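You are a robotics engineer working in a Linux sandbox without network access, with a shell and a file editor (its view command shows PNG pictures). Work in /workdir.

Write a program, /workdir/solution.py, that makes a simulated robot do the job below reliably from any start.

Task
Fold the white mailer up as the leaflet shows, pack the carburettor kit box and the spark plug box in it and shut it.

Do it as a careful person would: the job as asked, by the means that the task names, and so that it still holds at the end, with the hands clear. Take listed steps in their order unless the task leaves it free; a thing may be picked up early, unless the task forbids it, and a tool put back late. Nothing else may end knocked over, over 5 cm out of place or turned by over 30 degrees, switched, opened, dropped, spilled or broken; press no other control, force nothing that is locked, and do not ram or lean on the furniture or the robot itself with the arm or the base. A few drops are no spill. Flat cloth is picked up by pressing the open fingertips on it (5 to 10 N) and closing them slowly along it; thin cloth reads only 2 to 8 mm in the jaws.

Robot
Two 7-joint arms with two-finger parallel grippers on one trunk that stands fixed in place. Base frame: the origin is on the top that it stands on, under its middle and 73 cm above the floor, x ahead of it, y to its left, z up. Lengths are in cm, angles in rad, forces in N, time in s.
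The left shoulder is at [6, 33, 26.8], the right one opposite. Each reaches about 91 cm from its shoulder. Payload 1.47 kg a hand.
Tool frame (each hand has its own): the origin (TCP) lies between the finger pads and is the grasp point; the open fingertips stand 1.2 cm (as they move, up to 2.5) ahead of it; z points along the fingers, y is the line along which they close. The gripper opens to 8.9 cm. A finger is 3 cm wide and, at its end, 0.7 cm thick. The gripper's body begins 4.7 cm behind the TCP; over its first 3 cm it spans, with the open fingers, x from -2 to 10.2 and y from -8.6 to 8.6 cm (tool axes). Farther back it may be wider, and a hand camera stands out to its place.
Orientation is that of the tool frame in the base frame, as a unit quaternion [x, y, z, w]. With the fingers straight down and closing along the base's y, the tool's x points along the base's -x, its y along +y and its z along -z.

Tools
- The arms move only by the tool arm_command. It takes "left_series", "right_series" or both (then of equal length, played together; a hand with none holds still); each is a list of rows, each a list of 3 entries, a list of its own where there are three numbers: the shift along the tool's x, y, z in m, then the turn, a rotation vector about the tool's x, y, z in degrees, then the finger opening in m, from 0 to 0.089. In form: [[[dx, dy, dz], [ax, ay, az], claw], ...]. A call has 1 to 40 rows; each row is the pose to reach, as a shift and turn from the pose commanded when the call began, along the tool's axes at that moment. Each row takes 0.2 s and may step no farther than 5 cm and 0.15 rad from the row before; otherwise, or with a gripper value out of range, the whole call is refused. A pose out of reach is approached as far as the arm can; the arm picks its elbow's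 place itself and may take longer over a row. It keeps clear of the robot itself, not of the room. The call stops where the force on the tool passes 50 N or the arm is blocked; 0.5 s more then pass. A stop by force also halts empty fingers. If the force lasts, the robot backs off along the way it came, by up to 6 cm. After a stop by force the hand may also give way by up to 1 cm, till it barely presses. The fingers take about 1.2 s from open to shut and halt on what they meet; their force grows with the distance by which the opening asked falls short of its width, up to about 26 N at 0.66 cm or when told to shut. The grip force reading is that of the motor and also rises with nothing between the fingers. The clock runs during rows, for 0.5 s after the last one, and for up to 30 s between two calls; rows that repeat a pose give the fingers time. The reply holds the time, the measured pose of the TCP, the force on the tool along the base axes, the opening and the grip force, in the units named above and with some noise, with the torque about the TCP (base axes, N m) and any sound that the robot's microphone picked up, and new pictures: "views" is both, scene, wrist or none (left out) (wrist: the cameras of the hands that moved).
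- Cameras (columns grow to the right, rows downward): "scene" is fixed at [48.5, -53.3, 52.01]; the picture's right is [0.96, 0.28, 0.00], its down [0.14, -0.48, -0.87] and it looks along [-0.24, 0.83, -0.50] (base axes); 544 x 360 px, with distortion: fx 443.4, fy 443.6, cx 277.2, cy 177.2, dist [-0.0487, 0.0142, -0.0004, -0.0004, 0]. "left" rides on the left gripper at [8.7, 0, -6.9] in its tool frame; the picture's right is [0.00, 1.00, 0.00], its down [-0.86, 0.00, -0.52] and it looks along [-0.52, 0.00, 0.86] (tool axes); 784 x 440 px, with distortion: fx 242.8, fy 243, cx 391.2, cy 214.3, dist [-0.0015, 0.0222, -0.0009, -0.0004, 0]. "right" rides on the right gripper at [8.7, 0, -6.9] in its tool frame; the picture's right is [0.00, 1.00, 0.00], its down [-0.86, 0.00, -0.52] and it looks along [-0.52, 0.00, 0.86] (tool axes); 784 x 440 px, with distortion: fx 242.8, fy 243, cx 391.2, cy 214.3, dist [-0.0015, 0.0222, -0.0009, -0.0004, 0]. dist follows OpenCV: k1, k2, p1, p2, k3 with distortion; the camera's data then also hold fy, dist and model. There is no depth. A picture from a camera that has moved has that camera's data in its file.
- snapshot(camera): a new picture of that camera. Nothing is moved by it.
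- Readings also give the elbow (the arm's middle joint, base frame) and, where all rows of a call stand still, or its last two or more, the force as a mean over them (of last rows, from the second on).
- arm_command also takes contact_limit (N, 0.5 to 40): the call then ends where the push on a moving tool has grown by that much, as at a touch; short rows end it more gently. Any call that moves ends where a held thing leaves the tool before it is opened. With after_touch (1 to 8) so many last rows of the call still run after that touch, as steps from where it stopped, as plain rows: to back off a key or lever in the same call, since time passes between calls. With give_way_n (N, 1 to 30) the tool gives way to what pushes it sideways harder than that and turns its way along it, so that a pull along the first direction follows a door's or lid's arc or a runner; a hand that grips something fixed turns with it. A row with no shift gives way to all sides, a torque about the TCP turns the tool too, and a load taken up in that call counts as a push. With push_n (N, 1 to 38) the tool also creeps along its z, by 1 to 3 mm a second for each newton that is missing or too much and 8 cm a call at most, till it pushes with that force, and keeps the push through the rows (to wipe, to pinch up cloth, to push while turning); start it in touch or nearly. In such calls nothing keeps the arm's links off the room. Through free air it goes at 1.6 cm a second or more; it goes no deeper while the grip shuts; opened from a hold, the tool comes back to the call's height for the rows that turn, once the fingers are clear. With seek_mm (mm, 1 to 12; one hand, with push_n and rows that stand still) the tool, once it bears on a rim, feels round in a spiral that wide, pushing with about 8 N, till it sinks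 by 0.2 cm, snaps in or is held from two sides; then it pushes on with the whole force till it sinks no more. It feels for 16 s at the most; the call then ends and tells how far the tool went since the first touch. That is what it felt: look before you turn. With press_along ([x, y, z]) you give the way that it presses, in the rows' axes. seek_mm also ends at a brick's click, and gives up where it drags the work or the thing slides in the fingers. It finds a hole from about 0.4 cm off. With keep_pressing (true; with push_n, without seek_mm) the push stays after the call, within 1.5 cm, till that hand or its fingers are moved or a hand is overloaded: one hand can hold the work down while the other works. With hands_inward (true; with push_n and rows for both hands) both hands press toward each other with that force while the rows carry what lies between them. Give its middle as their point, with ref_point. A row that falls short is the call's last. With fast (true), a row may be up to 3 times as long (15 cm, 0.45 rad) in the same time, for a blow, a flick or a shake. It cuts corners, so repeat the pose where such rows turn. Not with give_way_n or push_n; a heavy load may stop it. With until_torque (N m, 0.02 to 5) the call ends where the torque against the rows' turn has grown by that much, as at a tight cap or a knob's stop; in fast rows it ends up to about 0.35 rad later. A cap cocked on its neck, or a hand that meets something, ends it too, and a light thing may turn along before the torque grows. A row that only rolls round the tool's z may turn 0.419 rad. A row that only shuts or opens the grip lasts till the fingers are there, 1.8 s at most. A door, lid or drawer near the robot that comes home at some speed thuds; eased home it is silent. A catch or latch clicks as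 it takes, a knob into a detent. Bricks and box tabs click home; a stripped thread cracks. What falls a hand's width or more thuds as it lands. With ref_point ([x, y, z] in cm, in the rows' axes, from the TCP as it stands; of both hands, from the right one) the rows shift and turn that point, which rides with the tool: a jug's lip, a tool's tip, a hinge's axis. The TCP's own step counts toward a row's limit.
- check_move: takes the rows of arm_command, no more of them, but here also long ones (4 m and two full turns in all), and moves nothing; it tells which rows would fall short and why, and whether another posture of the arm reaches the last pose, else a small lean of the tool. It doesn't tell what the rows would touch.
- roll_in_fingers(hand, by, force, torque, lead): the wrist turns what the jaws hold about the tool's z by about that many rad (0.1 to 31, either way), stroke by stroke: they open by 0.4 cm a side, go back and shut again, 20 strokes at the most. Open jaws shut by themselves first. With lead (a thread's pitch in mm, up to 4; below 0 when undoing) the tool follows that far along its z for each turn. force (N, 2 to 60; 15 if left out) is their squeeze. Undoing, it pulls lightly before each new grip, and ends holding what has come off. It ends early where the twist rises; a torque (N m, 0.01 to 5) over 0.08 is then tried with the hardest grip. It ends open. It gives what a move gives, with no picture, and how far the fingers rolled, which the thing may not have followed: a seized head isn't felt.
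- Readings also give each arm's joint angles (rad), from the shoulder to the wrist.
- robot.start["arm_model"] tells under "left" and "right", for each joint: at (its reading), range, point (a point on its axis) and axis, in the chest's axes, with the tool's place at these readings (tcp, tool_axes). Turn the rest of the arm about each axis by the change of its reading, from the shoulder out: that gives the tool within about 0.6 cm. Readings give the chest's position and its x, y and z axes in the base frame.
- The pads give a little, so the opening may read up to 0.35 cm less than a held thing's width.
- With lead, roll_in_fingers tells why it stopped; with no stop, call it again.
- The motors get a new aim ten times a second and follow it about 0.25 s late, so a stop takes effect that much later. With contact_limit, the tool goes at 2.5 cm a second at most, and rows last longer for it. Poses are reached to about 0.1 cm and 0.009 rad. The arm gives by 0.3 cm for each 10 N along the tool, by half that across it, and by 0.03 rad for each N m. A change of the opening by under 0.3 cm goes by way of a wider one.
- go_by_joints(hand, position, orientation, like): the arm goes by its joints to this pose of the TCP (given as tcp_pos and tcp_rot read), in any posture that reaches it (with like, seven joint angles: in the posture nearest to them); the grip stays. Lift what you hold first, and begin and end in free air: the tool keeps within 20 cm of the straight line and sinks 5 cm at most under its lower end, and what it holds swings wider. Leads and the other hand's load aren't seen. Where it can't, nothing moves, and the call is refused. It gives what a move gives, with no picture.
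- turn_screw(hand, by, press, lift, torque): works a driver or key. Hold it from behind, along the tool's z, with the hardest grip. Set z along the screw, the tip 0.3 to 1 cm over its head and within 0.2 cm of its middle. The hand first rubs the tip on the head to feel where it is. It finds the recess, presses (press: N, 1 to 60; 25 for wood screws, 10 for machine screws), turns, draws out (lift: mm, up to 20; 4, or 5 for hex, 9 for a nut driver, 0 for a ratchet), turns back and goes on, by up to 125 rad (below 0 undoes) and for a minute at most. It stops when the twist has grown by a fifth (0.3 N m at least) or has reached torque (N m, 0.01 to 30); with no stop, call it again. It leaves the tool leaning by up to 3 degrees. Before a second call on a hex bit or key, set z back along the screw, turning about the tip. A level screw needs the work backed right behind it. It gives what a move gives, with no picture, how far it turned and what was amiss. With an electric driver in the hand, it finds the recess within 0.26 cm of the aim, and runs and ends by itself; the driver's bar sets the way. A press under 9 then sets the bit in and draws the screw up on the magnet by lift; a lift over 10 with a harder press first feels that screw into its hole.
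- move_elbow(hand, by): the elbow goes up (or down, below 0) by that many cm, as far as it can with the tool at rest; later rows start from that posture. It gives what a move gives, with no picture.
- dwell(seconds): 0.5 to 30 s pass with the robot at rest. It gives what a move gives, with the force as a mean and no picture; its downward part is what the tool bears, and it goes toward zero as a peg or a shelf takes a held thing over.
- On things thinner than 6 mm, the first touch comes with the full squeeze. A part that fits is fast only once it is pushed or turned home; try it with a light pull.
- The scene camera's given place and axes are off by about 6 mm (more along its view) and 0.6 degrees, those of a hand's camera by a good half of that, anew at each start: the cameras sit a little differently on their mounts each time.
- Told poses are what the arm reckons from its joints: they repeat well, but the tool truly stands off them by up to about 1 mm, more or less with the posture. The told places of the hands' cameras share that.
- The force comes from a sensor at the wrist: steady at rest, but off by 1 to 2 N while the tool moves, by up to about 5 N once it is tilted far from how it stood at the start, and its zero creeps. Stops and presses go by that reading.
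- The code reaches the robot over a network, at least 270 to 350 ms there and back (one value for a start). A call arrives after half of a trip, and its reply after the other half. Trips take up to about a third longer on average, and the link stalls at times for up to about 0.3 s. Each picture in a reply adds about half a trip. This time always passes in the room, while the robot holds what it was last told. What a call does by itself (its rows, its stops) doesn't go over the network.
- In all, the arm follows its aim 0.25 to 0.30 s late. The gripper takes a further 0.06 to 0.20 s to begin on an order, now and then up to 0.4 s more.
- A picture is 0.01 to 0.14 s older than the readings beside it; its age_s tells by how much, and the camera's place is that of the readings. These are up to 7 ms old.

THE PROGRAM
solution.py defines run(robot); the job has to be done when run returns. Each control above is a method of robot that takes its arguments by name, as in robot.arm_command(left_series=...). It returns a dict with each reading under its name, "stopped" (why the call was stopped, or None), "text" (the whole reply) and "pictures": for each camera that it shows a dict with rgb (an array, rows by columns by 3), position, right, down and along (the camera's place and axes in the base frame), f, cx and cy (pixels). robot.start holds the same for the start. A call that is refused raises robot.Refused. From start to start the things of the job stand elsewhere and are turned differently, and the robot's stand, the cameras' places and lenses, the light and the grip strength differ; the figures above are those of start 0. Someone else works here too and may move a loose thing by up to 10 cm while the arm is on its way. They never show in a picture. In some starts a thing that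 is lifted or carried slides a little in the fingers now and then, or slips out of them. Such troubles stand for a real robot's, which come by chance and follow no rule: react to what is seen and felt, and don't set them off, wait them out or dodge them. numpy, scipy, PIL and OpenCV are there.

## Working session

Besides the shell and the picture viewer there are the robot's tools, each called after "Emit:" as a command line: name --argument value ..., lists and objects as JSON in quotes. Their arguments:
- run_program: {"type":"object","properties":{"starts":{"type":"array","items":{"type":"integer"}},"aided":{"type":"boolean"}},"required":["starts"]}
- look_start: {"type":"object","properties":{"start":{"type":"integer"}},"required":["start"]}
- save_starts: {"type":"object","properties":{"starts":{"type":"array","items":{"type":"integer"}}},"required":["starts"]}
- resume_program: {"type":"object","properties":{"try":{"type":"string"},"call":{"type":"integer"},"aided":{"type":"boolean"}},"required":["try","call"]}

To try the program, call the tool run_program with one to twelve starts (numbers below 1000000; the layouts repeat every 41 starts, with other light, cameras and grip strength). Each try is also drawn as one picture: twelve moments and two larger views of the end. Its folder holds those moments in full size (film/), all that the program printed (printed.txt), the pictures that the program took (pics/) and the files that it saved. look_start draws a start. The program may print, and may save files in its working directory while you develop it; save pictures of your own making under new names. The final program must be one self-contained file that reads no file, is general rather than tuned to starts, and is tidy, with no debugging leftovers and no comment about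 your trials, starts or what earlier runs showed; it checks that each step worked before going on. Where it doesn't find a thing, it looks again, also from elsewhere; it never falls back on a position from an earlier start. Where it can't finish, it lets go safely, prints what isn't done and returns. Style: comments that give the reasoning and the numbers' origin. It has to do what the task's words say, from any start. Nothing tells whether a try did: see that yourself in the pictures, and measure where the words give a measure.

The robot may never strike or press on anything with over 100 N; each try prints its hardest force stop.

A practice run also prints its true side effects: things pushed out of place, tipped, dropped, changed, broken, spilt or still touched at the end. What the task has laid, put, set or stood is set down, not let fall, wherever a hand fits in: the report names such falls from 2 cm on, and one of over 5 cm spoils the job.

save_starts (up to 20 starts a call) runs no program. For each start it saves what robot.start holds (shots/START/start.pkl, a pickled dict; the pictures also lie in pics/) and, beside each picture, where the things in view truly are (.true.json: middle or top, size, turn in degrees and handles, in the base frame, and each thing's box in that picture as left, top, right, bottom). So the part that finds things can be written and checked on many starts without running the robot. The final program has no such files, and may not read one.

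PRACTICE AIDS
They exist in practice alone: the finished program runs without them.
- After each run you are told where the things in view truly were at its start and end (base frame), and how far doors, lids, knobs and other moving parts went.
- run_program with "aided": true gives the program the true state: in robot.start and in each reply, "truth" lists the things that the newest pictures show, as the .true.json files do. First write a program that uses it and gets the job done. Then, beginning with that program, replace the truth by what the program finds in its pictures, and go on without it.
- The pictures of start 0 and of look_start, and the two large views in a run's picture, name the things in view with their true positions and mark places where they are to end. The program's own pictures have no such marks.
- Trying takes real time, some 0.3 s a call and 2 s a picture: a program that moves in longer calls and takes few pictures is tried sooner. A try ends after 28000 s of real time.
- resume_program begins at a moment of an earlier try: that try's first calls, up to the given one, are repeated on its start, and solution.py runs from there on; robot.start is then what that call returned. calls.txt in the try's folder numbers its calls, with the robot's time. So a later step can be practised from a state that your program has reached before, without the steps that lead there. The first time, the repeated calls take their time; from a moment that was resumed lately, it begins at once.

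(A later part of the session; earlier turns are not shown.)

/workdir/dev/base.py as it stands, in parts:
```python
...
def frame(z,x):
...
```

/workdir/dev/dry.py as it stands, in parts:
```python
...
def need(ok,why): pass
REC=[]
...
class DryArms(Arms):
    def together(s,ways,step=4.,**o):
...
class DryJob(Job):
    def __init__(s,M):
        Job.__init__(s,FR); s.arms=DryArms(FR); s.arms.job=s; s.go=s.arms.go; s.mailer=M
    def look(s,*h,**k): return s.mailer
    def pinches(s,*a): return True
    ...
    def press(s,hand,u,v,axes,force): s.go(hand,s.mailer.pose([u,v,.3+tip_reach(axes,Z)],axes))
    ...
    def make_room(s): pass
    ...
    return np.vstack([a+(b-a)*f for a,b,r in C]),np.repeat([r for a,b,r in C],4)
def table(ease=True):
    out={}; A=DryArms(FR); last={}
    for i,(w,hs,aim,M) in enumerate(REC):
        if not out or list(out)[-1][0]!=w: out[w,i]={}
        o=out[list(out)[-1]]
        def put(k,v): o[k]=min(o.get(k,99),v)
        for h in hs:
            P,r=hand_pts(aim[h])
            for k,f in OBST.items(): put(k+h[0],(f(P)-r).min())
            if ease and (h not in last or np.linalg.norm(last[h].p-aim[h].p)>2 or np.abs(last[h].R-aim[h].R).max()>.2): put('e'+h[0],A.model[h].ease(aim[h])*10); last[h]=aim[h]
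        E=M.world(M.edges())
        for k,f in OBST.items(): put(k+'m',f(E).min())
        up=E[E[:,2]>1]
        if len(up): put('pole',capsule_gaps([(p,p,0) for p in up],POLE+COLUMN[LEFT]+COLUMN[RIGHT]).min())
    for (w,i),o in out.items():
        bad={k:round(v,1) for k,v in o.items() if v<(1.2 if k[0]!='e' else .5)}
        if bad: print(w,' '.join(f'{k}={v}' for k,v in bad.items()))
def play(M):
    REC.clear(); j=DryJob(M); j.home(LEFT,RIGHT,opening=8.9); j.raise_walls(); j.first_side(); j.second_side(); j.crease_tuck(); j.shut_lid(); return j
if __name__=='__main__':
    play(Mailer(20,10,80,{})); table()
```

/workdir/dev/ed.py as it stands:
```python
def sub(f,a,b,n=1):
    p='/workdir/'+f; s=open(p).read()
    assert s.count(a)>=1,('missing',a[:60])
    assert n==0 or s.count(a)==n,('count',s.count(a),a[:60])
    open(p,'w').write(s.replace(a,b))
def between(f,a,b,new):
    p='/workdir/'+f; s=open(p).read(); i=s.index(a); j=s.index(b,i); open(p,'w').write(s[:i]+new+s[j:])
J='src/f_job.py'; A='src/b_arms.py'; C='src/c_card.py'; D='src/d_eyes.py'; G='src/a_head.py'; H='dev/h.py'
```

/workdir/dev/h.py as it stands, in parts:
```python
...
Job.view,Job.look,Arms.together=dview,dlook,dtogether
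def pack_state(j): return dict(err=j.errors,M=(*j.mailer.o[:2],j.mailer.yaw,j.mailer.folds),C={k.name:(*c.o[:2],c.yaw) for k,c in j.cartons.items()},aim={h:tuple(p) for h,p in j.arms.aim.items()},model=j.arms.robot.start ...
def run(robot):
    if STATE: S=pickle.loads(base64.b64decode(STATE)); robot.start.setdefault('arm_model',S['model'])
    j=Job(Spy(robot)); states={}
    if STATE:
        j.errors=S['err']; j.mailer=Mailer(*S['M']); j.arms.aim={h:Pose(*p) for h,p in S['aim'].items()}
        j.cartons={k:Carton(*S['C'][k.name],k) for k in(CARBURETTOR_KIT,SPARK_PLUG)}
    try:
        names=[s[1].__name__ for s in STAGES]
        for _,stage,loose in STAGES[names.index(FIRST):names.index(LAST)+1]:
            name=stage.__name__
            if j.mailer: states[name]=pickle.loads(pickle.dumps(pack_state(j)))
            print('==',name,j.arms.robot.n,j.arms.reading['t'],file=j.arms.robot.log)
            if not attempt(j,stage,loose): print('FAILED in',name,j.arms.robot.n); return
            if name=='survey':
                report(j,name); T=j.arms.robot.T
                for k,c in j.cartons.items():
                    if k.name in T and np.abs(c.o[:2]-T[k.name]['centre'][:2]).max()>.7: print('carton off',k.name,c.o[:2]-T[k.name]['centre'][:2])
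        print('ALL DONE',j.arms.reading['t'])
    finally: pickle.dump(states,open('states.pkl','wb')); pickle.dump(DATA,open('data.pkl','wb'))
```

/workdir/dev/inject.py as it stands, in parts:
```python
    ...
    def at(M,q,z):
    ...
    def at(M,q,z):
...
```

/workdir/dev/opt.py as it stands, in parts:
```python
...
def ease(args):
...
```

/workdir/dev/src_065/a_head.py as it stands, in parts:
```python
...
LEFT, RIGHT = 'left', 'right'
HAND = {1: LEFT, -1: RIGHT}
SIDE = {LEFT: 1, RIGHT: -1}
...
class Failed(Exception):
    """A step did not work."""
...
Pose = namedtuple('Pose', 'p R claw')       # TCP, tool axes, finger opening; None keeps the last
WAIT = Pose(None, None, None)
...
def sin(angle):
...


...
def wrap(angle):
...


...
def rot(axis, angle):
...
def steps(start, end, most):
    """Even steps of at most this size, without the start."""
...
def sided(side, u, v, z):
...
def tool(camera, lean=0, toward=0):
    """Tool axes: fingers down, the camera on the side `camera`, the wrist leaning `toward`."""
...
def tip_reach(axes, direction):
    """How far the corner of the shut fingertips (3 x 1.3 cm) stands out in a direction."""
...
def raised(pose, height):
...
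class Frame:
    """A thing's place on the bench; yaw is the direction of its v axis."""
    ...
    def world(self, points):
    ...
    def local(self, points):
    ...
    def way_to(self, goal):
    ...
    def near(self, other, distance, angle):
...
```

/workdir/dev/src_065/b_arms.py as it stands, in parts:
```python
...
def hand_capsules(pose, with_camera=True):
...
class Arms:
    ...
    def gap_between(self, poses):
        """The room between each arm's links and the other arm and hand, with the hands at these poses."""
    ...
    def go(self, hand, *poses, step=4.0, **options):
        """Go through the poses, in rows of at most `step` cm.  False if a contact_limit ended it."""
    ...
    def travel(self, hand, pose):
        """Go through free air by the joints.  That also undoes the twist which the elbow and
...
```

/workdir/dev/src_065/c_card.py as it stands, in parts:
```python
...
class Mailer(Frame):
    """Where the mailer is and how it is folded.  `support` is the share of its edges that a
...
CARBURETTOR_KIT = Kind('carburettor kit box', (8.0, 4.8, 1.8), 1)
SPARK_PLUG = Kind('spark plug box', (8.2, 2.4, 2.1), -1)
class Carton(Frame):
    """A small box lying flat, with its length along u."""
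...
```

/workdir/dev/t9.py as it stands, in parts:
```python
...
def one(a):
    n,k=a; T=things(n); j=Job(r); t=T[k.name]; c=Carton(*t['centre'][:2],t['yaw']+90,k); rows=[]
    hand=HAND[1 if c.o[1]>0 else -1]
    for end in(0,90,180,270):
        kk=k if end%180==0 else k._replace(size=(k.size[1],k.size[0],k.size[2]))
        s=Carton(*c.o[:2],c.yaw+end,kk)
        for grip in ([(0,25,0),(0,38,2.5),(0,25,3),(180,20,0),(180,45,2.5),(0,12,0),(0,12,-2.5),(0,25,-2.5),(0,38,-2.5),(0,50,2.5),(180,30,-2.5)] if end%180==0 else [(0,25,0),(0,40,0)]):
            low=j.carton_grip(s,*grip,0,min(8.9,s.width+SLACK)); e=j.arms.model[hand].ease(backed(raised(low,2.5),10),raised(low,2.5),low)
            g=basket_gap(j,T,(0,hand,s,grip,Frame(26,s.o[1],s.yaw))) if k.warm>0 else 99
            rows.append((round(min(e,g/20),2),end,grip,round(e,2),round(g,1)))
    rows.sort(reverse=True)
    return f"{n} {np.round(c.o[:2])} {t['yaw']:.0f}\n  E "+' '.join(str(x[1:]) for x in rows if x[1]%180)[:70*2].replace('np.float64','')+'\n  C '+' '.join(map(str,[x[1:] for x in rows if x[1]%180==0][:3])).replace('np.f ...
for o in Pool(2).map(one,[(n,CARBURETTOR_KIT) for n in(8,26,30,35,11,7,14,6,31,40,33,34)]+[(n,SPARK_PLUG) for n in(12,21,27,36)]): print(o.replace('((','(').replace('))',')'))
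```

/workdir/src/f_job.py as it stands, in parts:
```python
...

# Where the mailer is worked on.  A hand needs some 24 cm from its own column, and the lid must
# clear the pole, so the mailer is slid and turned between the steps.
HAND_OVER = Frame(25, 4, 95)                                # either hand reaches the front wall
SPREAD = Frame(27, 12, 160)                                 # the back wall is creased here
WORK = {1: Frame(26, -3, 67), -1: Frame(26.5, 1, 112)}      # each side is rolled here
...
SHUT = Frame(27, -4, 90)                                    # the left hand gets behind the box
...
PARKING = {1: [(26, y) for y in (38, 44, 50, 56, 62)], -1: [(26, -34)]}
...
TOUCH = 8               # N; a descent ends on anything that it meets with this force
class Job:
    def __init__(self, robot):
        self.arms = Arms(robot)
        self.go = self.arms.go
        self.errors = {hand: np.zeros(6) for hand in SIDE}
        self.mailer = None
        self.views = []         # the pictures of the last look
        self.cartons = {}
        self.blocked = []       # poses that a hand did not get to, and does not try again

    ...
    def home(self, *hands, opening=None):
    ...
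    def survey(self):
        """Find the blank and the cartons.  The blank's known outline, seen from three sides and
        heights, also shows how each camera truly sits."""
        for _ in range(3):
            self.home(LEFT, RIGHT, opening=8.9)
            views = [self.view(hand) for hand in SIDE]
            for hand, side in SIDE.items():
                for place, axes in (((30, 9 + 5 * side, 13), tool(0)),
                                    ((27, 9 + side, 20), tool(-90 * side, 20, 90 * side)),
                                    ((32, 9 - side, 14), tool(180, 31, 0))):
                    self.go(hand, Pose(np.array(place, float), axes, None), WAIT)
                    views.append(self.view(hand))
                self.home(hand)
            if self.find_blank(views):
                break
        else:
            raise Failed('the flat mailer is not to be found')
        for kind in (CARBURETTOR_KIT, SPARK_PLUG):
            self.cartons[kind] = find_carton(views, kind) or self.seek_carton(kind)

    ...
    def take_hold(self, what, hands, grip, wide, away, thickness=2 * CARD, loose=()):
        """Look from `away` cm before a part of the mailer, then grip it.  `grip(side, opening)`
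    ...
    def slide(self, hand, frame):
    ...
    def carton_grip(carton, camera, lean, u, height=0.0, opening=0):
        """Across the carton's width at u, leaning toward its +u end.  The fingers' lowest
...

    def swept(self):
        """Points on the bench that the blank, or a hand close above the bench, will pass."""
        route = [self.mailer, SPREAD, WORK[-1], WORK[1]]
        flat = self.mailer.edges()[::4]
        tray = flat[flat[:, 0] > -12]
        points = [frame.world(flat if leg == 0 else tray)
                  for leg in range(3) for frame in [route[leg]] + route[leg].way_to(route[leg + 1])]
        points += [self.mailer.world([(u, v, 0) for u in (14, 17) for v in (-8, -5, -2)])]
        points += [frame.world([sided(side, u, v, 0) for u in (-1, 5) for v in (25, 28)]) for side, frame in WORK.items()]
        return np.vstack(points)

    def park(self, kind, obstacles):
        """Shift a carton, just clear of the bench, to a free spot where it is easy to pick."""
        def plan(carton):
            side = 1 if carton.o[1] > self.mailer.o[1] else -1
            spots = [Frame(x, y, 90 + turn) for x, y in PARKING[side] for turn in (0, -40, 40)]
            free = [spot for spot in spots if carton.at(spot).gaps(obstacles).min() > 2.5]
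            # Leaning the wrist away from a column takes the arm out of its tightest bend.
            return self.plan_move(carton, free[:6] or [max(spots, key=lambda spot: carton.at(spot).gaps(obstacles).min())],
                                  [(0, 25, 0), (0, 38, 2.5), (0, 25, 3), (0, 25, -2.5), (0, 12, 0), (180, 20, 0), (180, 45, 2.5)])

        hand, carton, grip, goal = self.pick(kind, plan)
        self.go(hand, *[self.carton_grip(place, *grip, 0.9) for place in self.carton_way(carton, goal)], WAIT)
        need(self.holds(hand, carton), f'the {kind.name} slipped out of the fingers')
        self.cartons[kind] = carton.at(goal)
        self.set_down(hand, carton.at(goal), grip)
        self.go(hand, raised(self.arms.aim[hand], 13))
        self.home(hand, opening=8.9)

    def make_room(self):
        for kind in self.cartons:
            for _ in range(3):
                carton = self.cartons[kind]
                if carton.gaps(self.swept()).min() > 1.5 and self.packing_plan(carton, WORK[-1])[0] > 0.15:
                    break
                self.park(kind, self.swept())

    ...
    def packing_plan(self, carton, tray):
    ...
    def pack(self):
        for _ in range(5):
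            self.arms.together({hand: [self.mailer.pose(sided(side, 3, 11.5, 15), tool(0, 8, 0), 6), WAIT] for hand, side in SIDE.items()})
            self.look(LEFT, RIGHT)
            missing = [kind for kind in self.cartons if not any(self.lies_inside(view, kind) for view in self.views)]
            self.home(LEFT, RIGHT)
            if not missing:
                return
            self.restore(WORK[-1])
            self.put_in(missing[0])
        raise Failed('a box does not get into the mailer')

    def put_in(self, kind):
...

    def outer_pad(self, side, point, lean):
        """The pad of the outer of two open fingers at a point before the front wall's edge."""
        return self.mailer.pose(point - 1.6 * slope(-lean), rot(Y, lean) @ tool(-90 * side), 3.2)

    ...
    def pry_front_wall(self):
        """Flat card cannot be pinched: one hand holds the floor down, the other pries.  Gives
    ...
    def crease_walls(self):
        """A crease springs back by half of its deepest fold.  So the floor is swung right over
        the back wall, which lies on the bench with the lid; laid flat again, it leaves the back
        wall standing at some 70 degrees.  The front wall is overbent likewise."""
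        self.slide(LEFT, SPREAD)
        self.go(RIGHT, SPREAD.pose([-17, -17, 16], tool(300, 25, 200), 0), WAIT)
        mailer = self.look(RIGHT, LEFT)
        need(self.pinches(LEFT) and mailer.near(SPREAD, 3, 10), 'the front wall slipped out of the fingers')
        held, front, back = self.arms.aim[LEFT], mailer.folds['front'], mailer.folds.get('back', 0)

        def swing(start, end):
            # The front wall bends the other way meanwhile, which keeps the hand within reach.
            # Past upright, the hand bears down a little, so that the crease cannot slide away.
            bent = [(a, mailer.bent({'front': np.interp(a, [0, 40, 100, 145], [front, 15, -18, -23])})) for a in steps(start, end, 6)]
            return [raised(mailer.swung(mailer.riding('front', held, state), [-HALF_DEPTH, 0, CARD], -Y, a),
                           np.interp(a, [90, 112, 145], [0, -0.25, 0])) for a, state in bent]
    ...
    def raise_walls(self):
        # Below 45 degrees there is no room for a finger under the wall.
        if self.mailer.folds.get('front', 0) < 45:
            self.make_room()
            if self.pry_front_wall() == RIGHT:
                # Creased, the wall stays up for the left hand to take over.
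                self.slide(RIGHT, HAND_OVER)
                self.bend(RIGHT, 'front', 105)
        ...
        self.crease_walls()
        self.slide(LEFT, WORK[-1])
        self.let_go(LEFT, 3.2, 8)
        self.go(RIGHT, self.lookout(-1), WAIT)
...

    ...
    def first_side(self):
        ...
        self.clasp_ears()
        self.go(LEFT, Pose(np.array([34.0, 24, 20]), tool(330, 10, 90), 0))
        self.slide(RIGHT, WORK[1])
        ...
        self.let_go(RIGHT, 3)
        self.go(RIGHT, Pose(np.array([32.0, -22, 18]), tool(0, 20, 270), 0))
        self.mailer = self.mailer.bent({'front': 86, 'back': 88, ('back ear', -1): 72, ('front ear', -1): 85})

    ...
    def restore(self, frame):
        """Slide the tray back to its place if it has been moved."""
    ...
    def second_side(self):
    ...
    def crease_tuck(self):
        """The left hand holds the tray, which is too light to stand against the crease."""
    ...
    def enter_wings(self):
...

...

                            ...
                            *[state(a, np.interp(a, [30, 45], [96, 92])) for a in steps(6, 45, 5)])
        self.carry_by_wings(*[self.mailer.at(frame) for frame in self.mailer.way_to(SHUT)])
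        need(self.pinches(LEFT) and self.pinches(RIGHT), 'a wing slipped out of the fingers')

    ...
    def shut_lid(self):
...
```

```bash
cd /workdir/dev; python - <<'E'
from ed import *
between(J,"# Where the mailer is worked on.","PRY_V =",'''# A hand needs some 24 cm from its own column, and the lid must clear the pole, so the mailer is
# slid and turned between the steps.  These places leave the arms the widest margins.
Places = namedtuple('Places', 'hand_over spread work pack tuck square shut parking')
# Where the lid lies toward the robot, the leaflet stands behind it and there is room ahead.
ROOMY = Places(hand_over=Frame(25, 4, 95),                              # either hand reaches the front wall
               spread=Frame(27, 12, 160),                               # the back wall is creased
               work={1: Frame(26, -3, 67), -1: Frame(26.5, 1, 112)},    # each side is rolled
               pack=Frame(26.5, 1, 112), tuck=Frame(26.5, 1, 112),
               square=Frame(27, 0, 90),                                 # both hands reach the lid's wings
               shut=Frame(27, -4, 90),                                  # the left hand gets behind the box
               parking={1: [(26, y) for y in (38, 44, 50, 56, 62)], -1: [(26, -34)]})   # for cartons in the way
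# Where it lies away from the robot, the leaflet stands ahead (x > 42) and the back of the bench,
# with its clutter, begins before the right column (x > 21, y < -18).
CRAMPED = Places(hand_over=Frame(22, 10, 90), spread=Frame(18.5, 17, 165),
                 work={1: Frame(28.5, 17, 88), -1: Frame(26, 25, 88)},
                 pack=Frame(24, 8, 85), tuck=Frame(24.5, 12.5, 115), square=Frame(23.5, 6, 85), shut=Frame(23.5, -2.5, 91),
                 parking={1: [(26, y) for y in (50, 56, 62)], -1: [(28, -27)]})

''')
sub(J,"        self.mailer = None\n","        self.mailer = self.places = None\n")
sub(J,"""            raise Failed('the flat mailer is not to be found')
""","""            raise Failed('the flat mailer is not to be found')
        self.places = ROOMY if sin(self.mailer.yaw) > 0 else CRAMPED
""")
between(J,"    def swept(self):","    def park(",'''    def swept(self):
        """Points on the bench that the blank, or a hand close above the bench, will pass."""
        places, start = self.places, self.turned_blank(self.turn_left())
        flat = self.mailer.edges()[::4]
        tray = flat[flat[:, 0] > -12]
        points = [self.turned_blank(angle).world(flat) for angle in np.linspace(0, self.turn_left(), 20)]
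        points += [frame.world(flat) for frame in start.way_to(places.spread)]
        points += [frame.world(tray) for frame in places.spread.way_to(places.work[-1]) + places.work[-1].way_to(places.work[1])]
        points += [start.world([(u, v, 0) for u in (14, 17) for v in (-8, -5, -2)])]
        points += [frame.world([sided(side, u, v, 0) for u in (-1, 5) for v in (25, 28)]) for side, frame in places.work.items()]
        return np.vstack(points)

''')
sub(J,"side = 1 if carton.o[1] > self.mailer.o[1] else -1","side = 1 if carton.o[1] > (self.mailer.o[1] if self.places is ROOMY else -20) else -1")
sub(J,"in PARKING[side]","in self.places.parking[side]")
sub(J,"self.packing_plan(carton, WORK[-1])","self.packing_plan(carton, self.places.pack)")
sub(J,"self.restore(WORK[-1])","self.restore(self.places.pack)")
sub(J,"""        self.slide(LEFT, SPREAD)
        self.go(RIGHT, SPREAD.pose(""","""        spread = self.places.spread
        self.slide(LEFT, spread)
        self.go(RIGHT, spread.pose(""")
sub(J,"mailer.near(SPREAD,","mailer.near(spread,")
sub(J,"RIGHT, HAND_OVER)","RIGHT, self.places.hand_over)")
sub(J,"""        self.slide(LEFT, WORK[-1])
        self.take_hold('the tuck'""","""        self.slide(LEFT, self.places.tuck)
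        self.take_hold('the tuck'""")
sub(J,"self.go(LEFT, Pose(np.array([34.0, 24, 20]), tool(330, 10, 90), 0))","self.go(LEFT, self.places.work[1].pose([-3, 28, 17.5], tool(0, 10, 90)))")
sub(J,"self.go(RIGHT, Pose(np.array([32.0, -22, 18]), tool(0, 20, 270), 0))","self.go(RIGHT, self.places.work[-1].pose([-3, -24, 16], tool(0, 20, -90)))")
sub(J,"WORK[","self.places.work[",0)
sub(J,"SQUARE)","self.places.square)",0)
sub(J,"way_to(SHUT)","way_to(self.places.shut)")
sub(J,"""            self.make_room()
""","""            self.make_room()
            self.turn_blank()
""")
sub(J,"    def outer_pad(",'''    def turn_left(self):
        """How far the blank is yet to turn, anticlockwise, for its front wall to be in reach."""
        return 0 if abs(wrap(self.mailer.yaw - 90)) < (90 if self.places is ROOMY else 25) else (80 - self.mailer.yaw) % 360

    def turned_blank(self, angle):
        """The blank turned about a point that keeps its flaps, 25 cm long, clear of the leaflet."""
        pivot = self.pivot()
        return self.mailer.at(Frame(*(pivot + rot(Z, angle) @ (self.mailer.o - pivot))[:2], self.mailer.yaw + angle))

    def pivot(self):
        return np.array([16, self.mailer.o[1], 0])

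    def plan_stroke(self):
        """The longest push on the side of a flap that one hand can make while the other pins the
        blank: the angle, the pushing hand, its poses, and the axes of the pinning hand."""
        best = (0,)
        angles = np.r_[0, steps(0, self.turn_left(), 10)]
        edges = [((4.77, 19.5, 0), X), ((-4.77, -19.5, 0), -X), ((-23.5, 7.75, 0), Y)]
        for side, (point, outward), camera in itertools.product(HAND, edges, (0, 90, 180, 270)):
            axes, poses = tool(camera), []
            for angle in angles:
                pose = self.turned_blank(angle).pose(point + tip_reach(axes, outward) * outward + 0.05 * Z, axes)
                if self.clear_ahead(pose) < 1 or self.arms.model[HAND[side]].ease(*poses[-1:], pose) < 0.15:
                    break
                poses.append(pose)
            for toward, turn in itertools.product(range(0, 360, 60), (0, 90, -90)):
                pin = tool(turn, 20, toward)
                low = Frame(0, 0, 90).pose(self.pivot() + Z, pin)
                if angles[len(poses) - 1] <= best[0] or not poses or self.arms.model[HAND[-side]].ease(raised(low, 11), low) < 0.1:
                    continue
                free = list(itertools.takewhile(lambda pose: self.arms.gap_between({HAND[side]: pose, HAND[-side]: low}) > 3, poses))
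                if free and angles[len(free) - 1] > best[0]:
                    best = (angles[len(free) - 1], HAND[side], free, self.mailer.R @ outward, pin)
        need(best[0], 'the blank cannot be turned')
        return best

    @staticmethod
    def clear_ahead(pose):
        """How far a hand keeps from where the leaflet, which leans back, or clutter could be."""
        return min(min(41.5 + 0.7 * z - x, max(21 - x, y + 18, z - 9)) - radius for *ends, radius in hand_capsules(pose) for x, y, z in ends)

    def turn_blank(self):
        """Card slides as easily under a finger as on the bench, so it cannot be dragged.  It is
        pinned with one hand instead, and pushed round by its cut edges with the other."""
        for _ in range(10):
            if not self.turn_left():
                return
            angle, hand, poses, outward, pin = self.plan_stroke()
            holder, pivot, axes = HAND[-SIDE[hand]], self.mailer.local(self.pivot()), self.mailer.R.T @ pin
            before = poses[0]._replace(p=poses[0].p + outward)
            self.arms.travel(holder, self.mailer.pose(pivot + 12 * Z, axes))
            self.press(holder, *pivot[:2], axes, 11)
            self.arms.travel(hand, raised(before, 12))
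            need(self.go(hand, raised(before, 1), WAIT, contact_limit=TOUCH), 'something lies beside the blank')
            self.go(hand, before, WAIT, WAIT, *poses, WAIT, step=2)
            self.mailer = self.turned_blank(angle)
            self.arms.together({name: [raised(self.arms.aim[name], 12), WAIT] for name in SIDE})
            self.look(LEFT, RIGHT)
            self.home(hand, holder)
        raise Failed('the blank does not turn')

    def outer_pad(''')
sub(H,"j.errors=S['err'];","j.places=CRAMPED if S.get('cramped') else ROOMY; j.errors=S['err'];")
sub(H,"return dict(err=j.errors,","return dict(cramped=j.places is CRAMPED,err=j.errors,")
sub('dev/dry.py',"s.mailer=M\n","s.mailer=M; s.places=ROOMY if sin(M.yaw)>0 else CRAMPED\n")
between('dev/dry.py',"def play(M):","XXXX" if 0 else "if __name__",'''def play(M,pack=True):
    REC.clear(); j=DryJob(M); j.home(LEFT,RIGHT,opening=8.9); j.raise_walls(); j.first_side(); j.second_side()
    j.restore(j.places.pack)
    for kind,c in((CARBURETTOR_KIT,(26,56,90)),(SPARK_PLUG,(26,62,90)),(CARBURETTOR_KIT,(28,-27,90))):
        j.cartons[kind]=Carton(*c,kind)
        def pick(kind,plan):
            e,h,c,g,goal=plan(j.cartons[kind]); print('pack ease',round(e,2),h,g); j.arms.travel(h,j.carton_grip(c,*g)); return h,c,g,goal
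        j.pick=pick; j.put_in(kind); j.home(LEFT,RIGHT)
    j.crease_tuck(); j.shut_lid(); return j
''')
sub('dev/dry.py',"    play(Mailer(20,10,80,{})); table()","""    import time
    for n,M in((10,Mailer(14.8,-1.2,-80,{})),(23,Mailer(9.6,15.1,-82,{})),(38,Mailer(15.4,14.7,-61,{}))):
        REC.clear(); j=DryJob(M); j.home(LEFT,RIGHT,opening=8.9); ps=j.plan_stroke
        def p():
            t=time.time(); b=ps(); print(n,round(b[0]),b[1],np.round(b[2][0].p),np.round(b[2][-1].p),np.round(b[4][:,2],2),round(time.time()-t,1),'s'); return b
        j.plan_stroke=p; j.turn_blank(); print(j.mailer.o,j.mailer.yaw)
        j.pry_front_wall(); j.slide(LEFT,CRAMPED.spread); table([f'L{n}']+['B']*(n>10))
    play(M); table()""")
sub('dev/dry.py',"def table(ease=True):","def table(keys=None,ease=True):")
sub('dev/dry.py',"if v<(1.2 if k[0]!='e' else .5)}","if v<(1.2 if k[0]!='e' else .5) and (keys is None or k[0] in 'ep' or k[:-1] in keys)}")
E
time python dry.py 2>&1 | sed 's/np.float64//g'
```

```text
Traceback (most recent call last):
  File "/workdir/dev/dry.py", line 83, in <module>
    j.plan_stroke=p; j.turn_blank(); print(j.mailer.o,j.mailer.yaw)
                     ~~~~~~~~~~~~^^
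  File "<string>", line 1149, in turn_blank
  File "/workdir/dev/dry.py", line 82, in p
    t=time.time(); b=ps(); print(n,round(b[0]),b[1],np.round(b[2][0].p),np.round(b[2][-1].p),np.round(b[4][:,2],2),round(time.time()-t,1),'s'); return b
                                               ~^^^
IndexError: tuple index out of range
real	0m1.703s
user	0m1.688s
sys	0m0.085s
```

```bash
cd /workdir/dev; python - <<'E'
from ed import *
sub(J,"((-23.5, 7.75, 0), Y)]","((-17.5, 13.6, 0), Y)]")
E
time python dry.py 2>&1 | sed 's/np.float64//g'
```

```text
Traceback (most recent call last):
  File "/workdir/dev/dry.py", line 83, in <module>
    j.plan_stroke=p; j.turn_blank(); print(j.mailer.o,j.mailer.yaw)
                     ~~~~~~~~~~~~^^
  File "<string>", line 1149, in turn_blank
  File "/workdir/dev/dry.py", line 82, in p
    t=time.time(); b=ps(); print(n,round(b[0]),b[1],np.round(b[2][0].p),np.round(b[2][-1].p),np.round(b[4][:,2],2),round(time.time()-t,1),'s'); return b
                                               ~^^^
IndexError: tuple index out of range
real	0m1.287s
user	0m1.435s
sys	0m0.040s
```

```bash
cd /workdir; wc -l src/*.py; cat src/a_head.py src/b_arms.py
```

```text
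  159 src/a_head.py
  197 src/b_arms.py
  204 src/c_card.py
  183 src/d_eyes.py
  853 src/f_job.py
   35 src/z_run.py
 1631 total
"""Fold a roll-end mailer, pack two small boxes in it and shut it.

Lengths are in cm, angles in degrees and forces in N unless a name says otherwise.
Places on the mailer are given in its own frame: the origin lies under the middle of its
floor, u points to the front wall, v along that wall and z up.  The left hand works on the
+v side and the right hand on the -v side; `side` is +1 or -1 accordingly.
"""
import itertools
import re
from collections import namedtuple
from contextlib import suppress

import cv2
import numpy as np
from scipy.ndimage import map_coordinates
from scipy.spatial.transform import Rotation

LEFT, RIGHT = 'left', 'right'
HAND = {1: LEFT, -1: RIGHT}
SIDE = {LEFT: 1, RIGHT: -1}
X, Y, Z = np.eye(3)


class Failed(Exception):
    """A step did not work."""


def need(ok, why):
    if not ok:
        raise Failed(why)


# ---------------------------------------------------------------- geometry

Pose = namedtuple('Pose', 'p R claw')       # TCP, tool axes, finger opening; None keeps the last
WAIT = Pose(None, None, None)


def claw(opening):
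    return Pose(None, None, opening)


def sin(angle):
    return np.sin(np.radians(angle))


def cos(angle):
    return np.cos(np.radians(angle))


def wrap(angle):
    return (angle + 180) % 360 - 180


def unit(v):
    return np.asarray(v, float) / np.linalg.norm(v)


def units(rows):
    return rows / (np.linalg.norm(rows, axis=-1, keepdims=True) + 1e-9)


def dots(first, second):
    return (first * second).sum(-1)


def rot(axis, angle):
    return Rotation.from_rotvec(unit(axis) * np.radians(angle)).as_matrix()


def slope(angle):
    """The direction that rises by this angle from +u toward +z."""
    return np.array([cos(angle), 0, sin(angle)])


def steps(start, end, most):
    """Even steps of at most this size, without the start."""
    return np.linspace(start, end, int(np.ceil(abs(end - start) / most)) + 1)[1:]


def sided(side, u, v, z):
    return np.array([u, side * v, z], float)


def tool(camera, lean=0, toward=0):
    """Tool axes: fingers down, the camera on the side `camera`, the wrist leaning `toward`."""
    x = np.array([cos(camera), sin(camera), 0])
    return rot([-sin(toward), cos(toward), 0], lean) @ np.column_stack([x, np.cross(-Z, x), -Z])


def tip_ahead(opening):
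    """How far the fingertips stand ahead of the TCP: they swing on 5.5 cm links, from the
    stated 1.2 cm when open to 2.5 cm."""
    return np.sqrt(5.5 ** 2 - (opening / 2 - 0.9) ** 2) - 3.0


def tip_reach(axes, direction):
    """How far the corner of the shut fingertips (3 x 1.3 cm) stands out in a direction."""
    return 1.5 * abs(direction @ axes[:, 0]) + 0.65 * abs(direction @ axes[:, 1])


def backed(pose, distance):
    return pose._replace(p=pose.p - distance * pose.R[:, 2])


def raised(pose, height):
    return pose._replace(p=pose.p + height * Z)


class Frame:
    """A thing's place on the bench; yaw is the direction of its v axis."""

    def __init__(self, x, y, yaw):
        self.o = np.array([x, y, 0.0])
        self.yaw = yaw
        self.R = rot(Z, yaw - 90)

    def world(self, points):
        return self.o + np.asarray(points, float) @ self.R.T

    def local(self, points):
        return (np.asarray(points, float) - self.o) @ self.R

    def pose(self, tips, axes, width=0, opening=None):
        """The pose with the middle of the fingertips, `width` apart, at `tips`.  `opening` is
        what the fingers are told, where that differs from the width because they grip."""
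        axes = self.R @ axes
        return Pose(self.world(tips) - axes[:, 2] * tip_ahead(width), axes,
                    width if opening is None else opening)

    def carried(self, pose, to):
        """Where a pose goes when it rides along with this frame to another."""
        return Pose(to.world(self.local(pose.p)), to.R @ self.R.T @ pose.R, pose.claw)

    def swung(self, pose, pivot, axis, angle):
        """A pose turned about a line of this frame."""
        turn, pivot = rot(self.R @ axis, angle), self.world(pivot)
        return Pose(pivot + turn @ (pose.p - pivot), turn @ pose.R, pose.claw)

    def way_to(self, goal):
        turn = wrap(goal.yaw - self.yaw)
        count = int(max(abs(turn) / 5, np.linalg.norm(goal.o - self.o) / 2)) + 1
        return [Frame(*(self.o + (goal.o - self.o) * f)[:2], self.yaw + turn * f)
                for f in np.linspace(0, 1, count + 1)[1:]]

    def near(self, other, distance, angle):
        return np.linalg.norm(self.o - other.o) < distance and abs(wrap(self.yaw - other.yaw)) < angle


def segment_gaps(a, b, c, d):
    """Distances between the segments a-b and c-d; the arrays broadcast."""
    e, f, w = b - a, d - c, a - c
    ee, ff, ef, ew, fw = dots(e, e) + 1e-9, dots(f, f) + 1e-9, dots(e, f), dots(e, w), dots(f, w)
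    s = np.clip((ef * fw - ew * ff) / (ee * ff - ef * ef + 1e-9), 0, 1)
    t = np.clip((ef * s + fw) / ff, 0, 1)
    s = np.clip((ef * t - ew) / ee, 0, 1)
    return np.linalg.norm(w + s[..., None] * e - t[..., None] * f, axis=-1)


# ---------------------------------------------------------------- the arms

# The robot's body as capsules (end, end, radius), sized from the pictures: the pole between
# the arms with its foot and bracket, and the column under each shoulder.
POLE = [((0, 0, 0), (0, 0, 90), 1.8), ((0, 0, 0), (0, 0, 4), 4.5), ((-7, 0, 11), (5, 0, 11), 2.8)]
COLUMN = {hand: [((6, 33 * side, 0), (6, 33 * side, 27), 5.0), ((6, 33 * side, -4), (6, 33 * side, -3), 7.0)]
          for hand, side in SIDE.items()}
# Each hand waits here, high above its own side of the bench.
HOME = {hand: Pose(np.array([30.0, 36 * side, 24]), tool(0), None) for hand, side in SIDE.items()}


def hand_capsules(pose, with_camera=True):
    tip, half = tip_ahead(pose.claw), pose.claw / 2
    parts = [((0, -2.5, -7.4), (0, 2.5, -7.4), 3.1), ((0, 0, -11), (0, 0, -25), 4.8)]
    if with_camera:
        parts.append(((9.1, 0, -8.1), (6, 0, -10), 2.0))
    for s in (1, -1):
        knuckle = (0, s * (4.6 + 0.76 * half), -4.3 - 0.12 * half ** 2)
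        parts += [((x, s * (half + 0.4), tip - 0.5), (x, s * (half + 0.7), tip - 4.5), 0.9) for x in (-0.8, 0.8)]
        parts += [((0, s * (half + 1), tip - 4.5), knuckle, 1.2), (knuckle, (0, s * 4, -8.5), 1.2)]
    return [(pose.p + pose.R @ a, pose.p + pose.R @ b, r) for a, b, r in parts]


def capsule_gaps(first, second):
    a, b, r = (np.array(column, float) for column in zip(*first))
    c, d, s = (np.array(column, float) for column in zip(*second))
    return segment_gaps(a[:, None], b[:, None], c, d) - r[:, None] - s


class ArmModel:
    """The kinematics that the robot tells, to choose postures and to judge reach."""

    def __init__(self, hand, told, chest):
        self.hand, self.told, self.chest = hand, told, np.array(chest, float)
        self.limits = np.array(told['range'])

    def forward(self, angles):
        """The tool's place and axes, and a point and the direction of each joint's axis."""
        turn, shift, points, axes = np.eye(3), self.chest, [], []
        for axis, point, change in zip(self.told['axis'], self.told['point'], np.asarray(angles) - self.told['at']):
            points.append(turn @ point + shift)
            axes.append(turn @ unit(axis))
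            step = rot(axis, np.degrees(change))
            turn, shift = turn @ step, turn @ (point - step @ point) + shift
        return (turn @ self.told['tcp'] + shift, turn @ np.transpose(self.told['tool_axes']),
                np.array(points), np.array(axes))

    def posture(self, pose, start=None):
        """Joint angles (rad) for a pose, with the elbow up; None where they are not found.
        From the angles `start` the wrist turns on the short way, even past its end."""
        q = start
        if start is None:
            way = pose.p - self.chest - self.told['point'][0]
            q = np.array([np.arctan2(way[1], way[0]) * self.told['axis'][0][2], -0.2, 0, 2.0, 0, 1.3, 0])
            q[6] = max(np.linspace(-3, 3, 13), key=lambda a: np.trace(self.forward([*q[:6], a])[1].T @ pose.R))
        for count in range(60):
            p, R, points, axes = self.forward(q)
            miss = np.r_[(pose.p - p) / 30, Rotation.from_matrix(pose.R @ R.T).as_rotvec()]
            if count > 15 and np.linalg.norm(miss) < 0.003:
                return q if start is not None else np.r_[q[:6], np.radians(wrap(np.degrees(q[6])))]
            jacobian = np.vstack([np.cross(axes, p - points).T / 30, axes.T])
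            inverse = jacobian.T @ np.linalg.inv(jacobian @ jacobian.T + 1e-3 * np.eye(6))
            untwist = -q * [0, 0, 0.3, 0, 0.1, 0, 0]
            step = inverse @ miss + (np.eye(7) - inverse @ jacobian) @ untwist
            q = q + step * min(1, 0.3 / (np.abs(step).max() + 1e-9))
        return None

    def capsules(self, angles):
        p, R, points, _ = self.forward(angles)
        return [(points[1], points[2], 6.0), (points[3], points[4], 5.5), (points[4], p - 24 * R[:, 2], 5.0)]

    def ease(self, *poses):
        """The margin with which a run of poses is reached, below 0 where it is not: the least
        of the joints' distances from their ends (rad) and the gaps to the body (10 cm as 1).
        The robot keeps its links some 2 cm off its body, and its hands 3 cm off the columns."""
        other, margins, q = COLUMN[HAND[-SIDE[self.hand]]], [], None
        for pose in poses:
            q = self.posture(pose, q)
            if q is None:
                return -1.0
            margins += [(q - self.limits[:, 0]).min(), (self.limits[:, 1] - q).min(),
                        (capsule_gaps(self.capsules(q), POLE + other).min() - 2) / 10,
                        capsule_gaps(hand_capsules(pose), POLE).min() / 10,
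                        (capsule_gaps(hand_capsules(pose), other + COLUMN[self.hand]).min() - 3) / 10]
        return min(margins)


class Arms:
    """Moves the hands along poses in the base frame."""

    def __init__(self, robot):
        self.robot = robot
        self.reading = robot.start
        self.heard = ''
        self.model = {hand: ArmModel(hand, robot.start['arm_model'][hand], robot.start['chest position'])
                      for hand in SIDE}
        self.aim = {hand: self.pose(hand) for hand in SIDE}

    def pose(self, hand):
        return Pose(np.array(self.reading[hand + '_tcp_pos'], float),
                    Rotation.from_quat(self.reading[hand + '_tcp_rot']).as_matrix(), self.opening(hand))

    def opening(self, hand):
        return min(8.9, self.reading[hand + '_opening'])

    def force(self, hand):
        return np.array(self.reading[hand + '_contact_force'], float)

    def capsules(self, looking=None):
        """The whole robot as it stands, less the camera that is looking."""
        parts = list(POLE)
        for hand in SIDE:
            parts += COLUMN[hand] + self.model[hand].capsules(self.reading[hand + '_joint angles'])
            parts += hand_capsules(self.pose(hand), hand != looking)
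        return parts

    def gap_between(self, poses):
        """The room between each arm's links and the other arm and hand, with the hands at these poses."""
        postures = {hand: self.model[hand].posture(pose) for hand, pose in poses.items()}
        if any(q is None for q in postures.values()):
            return -10
        (links, hand), (other_links, other_hand) = ((self.model[name].capsules(postures[name]), hand_capsules(pose))
                                                    for name, pose in poses.items())
        return min(capsule_gaps(links, other_links + other_hand).min(), capsule_gaps(hand, other_links).min())

    def go(self, hand, *poses, step=4.0, **options):
        """Go through the poses, in rows of at most `step` cm.  False if a contact_limit ended it."""
        return self.together({hand: poses}, step, **options)

    def together(self, ways, step=4.0, **options):
        paths = {hand: self.cut(self.aim[hand], poses, step) for hand, poses in ways.items()}
        length = max(map(len, paths.values()))
        paths = {hand: path + path[-1:] * (length - len(path)) for hand, path in paths.items()}
        holding = [hand for hand, path in paths.items() if self.aim[hand].claw == path[-1].claw == 0 and self.opening(hand) > 0.15]
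        for first in range(0, length, 40):
            self.reading = self.robot.arm_command(**options, **{
                hand + '_series': self.rows(hand, path[first:first + 40]) for hand, path in paths.items()})
            self.heard += self.reading['text']
            stopped, arrived = self.reading['stopped'], not self.reading['stopped']
            for hand, path in paths.items():
                self.aim[hand] = aim = path[first:first + 40][-1]
                short = f'{hand} hand out of reach' in self.reading['text'] and np.linalg.norm(self.pose(hand).p - aim.p)
                if stopped or short > 0.2:
                    self.aim[hand] = self.pose(hand)._replace(claw=aim.claw)
                arrived &= short < 1
            if stopped and 'held thing left' in stopped:
                # A flap that slides off a pushing finger gives this stop too; then go on.
                need(all(self.opening(hand) > 0.1 for hand in holding), 'what was held slipped out of the fingers')
                row = first + int(re.search(r'row (\d+)', stopped).group(1))
                return self.together({hand: path[min(row, length) - 1:] for hand, path in paths.items()}, step, **options)
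            if stopped and 'as was asked' in stopped:
                return False
            need(arrived, stopped or 'a hand cannot reach its place')
        return True

    def dwell(self, seconds):
        self.reading = self.robot.dwell(seconds=seconds)

    @staticmethod
    def cut(start, poses, step):
        path = []
        for pose in poses:
            pose = Pose(*(old if new is None else new for old, new in zip(start, pose)))
            turn = Rotation.from_matrix(start.R.T @ pose.R).as_rotvec()
            count = int(np.ceil(max(np.linalg.norm(pose.p - start.p) / step, np.linalg.norm(turn) / 0.13, 1)))
            path += [Pose(start.p + (pose.p - start.p) * f, start.R @ Rotation.from_rotvec(turn * f).as_matrix(), pose.claw)
                     for f in np.linspace(0, 1, count + 1)[1:]]
            start = pose
        return path

    def rows(self, hand, path):
        p, R, _ = self.aim[hand]
        return [[(R.T @ (pose.p - p) / 100).tolist(), Rotation.from_matrix(R.T @ pose.R).as_rotvec(degrees=True).tolist(),
                 float(np.clip(pose.claw / 100, 0, 0.089))] for pose in path]

    def travel(self, hand, pose):
        """Go through free air by the joints.  That also undoes the twist which the elbow and
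        the wrist gather over many rows.  Where the robot finds no way, go by the waiting place."""
        if not self.by_joints(hand, pose):
            need(self.by_joints(hand, HOME[hand]) and self.by_joints(hand, pose),
                 f'the {hand} hand cannot go to {np.round(pose.p)}')
        if pose.claw not in (None, self.aim[hand].claw):
            self.go(hand, claw(pose.claw))

    def by_joints(self, hand, pose):
        q = self.model[hand].posture(pose)
        try:
            self.reading = self.robot.go_by_joints(hand=hand, position=pose.p.tolist(), like=None if q is None else q.tolist(),
                                                   orientation=Rotation.from_matrix(pose.R).as_quat().tolist())
        except self.robot.Refused:
            return False
        stopped = self.reading['stopped']
        self.aim[hand] = (self.pose(hand) if stopped else pose)._replace(claw=self.aim[hand].claw)
        need(not stopped, f'the {hand} hand met something on its way')
        return True
```

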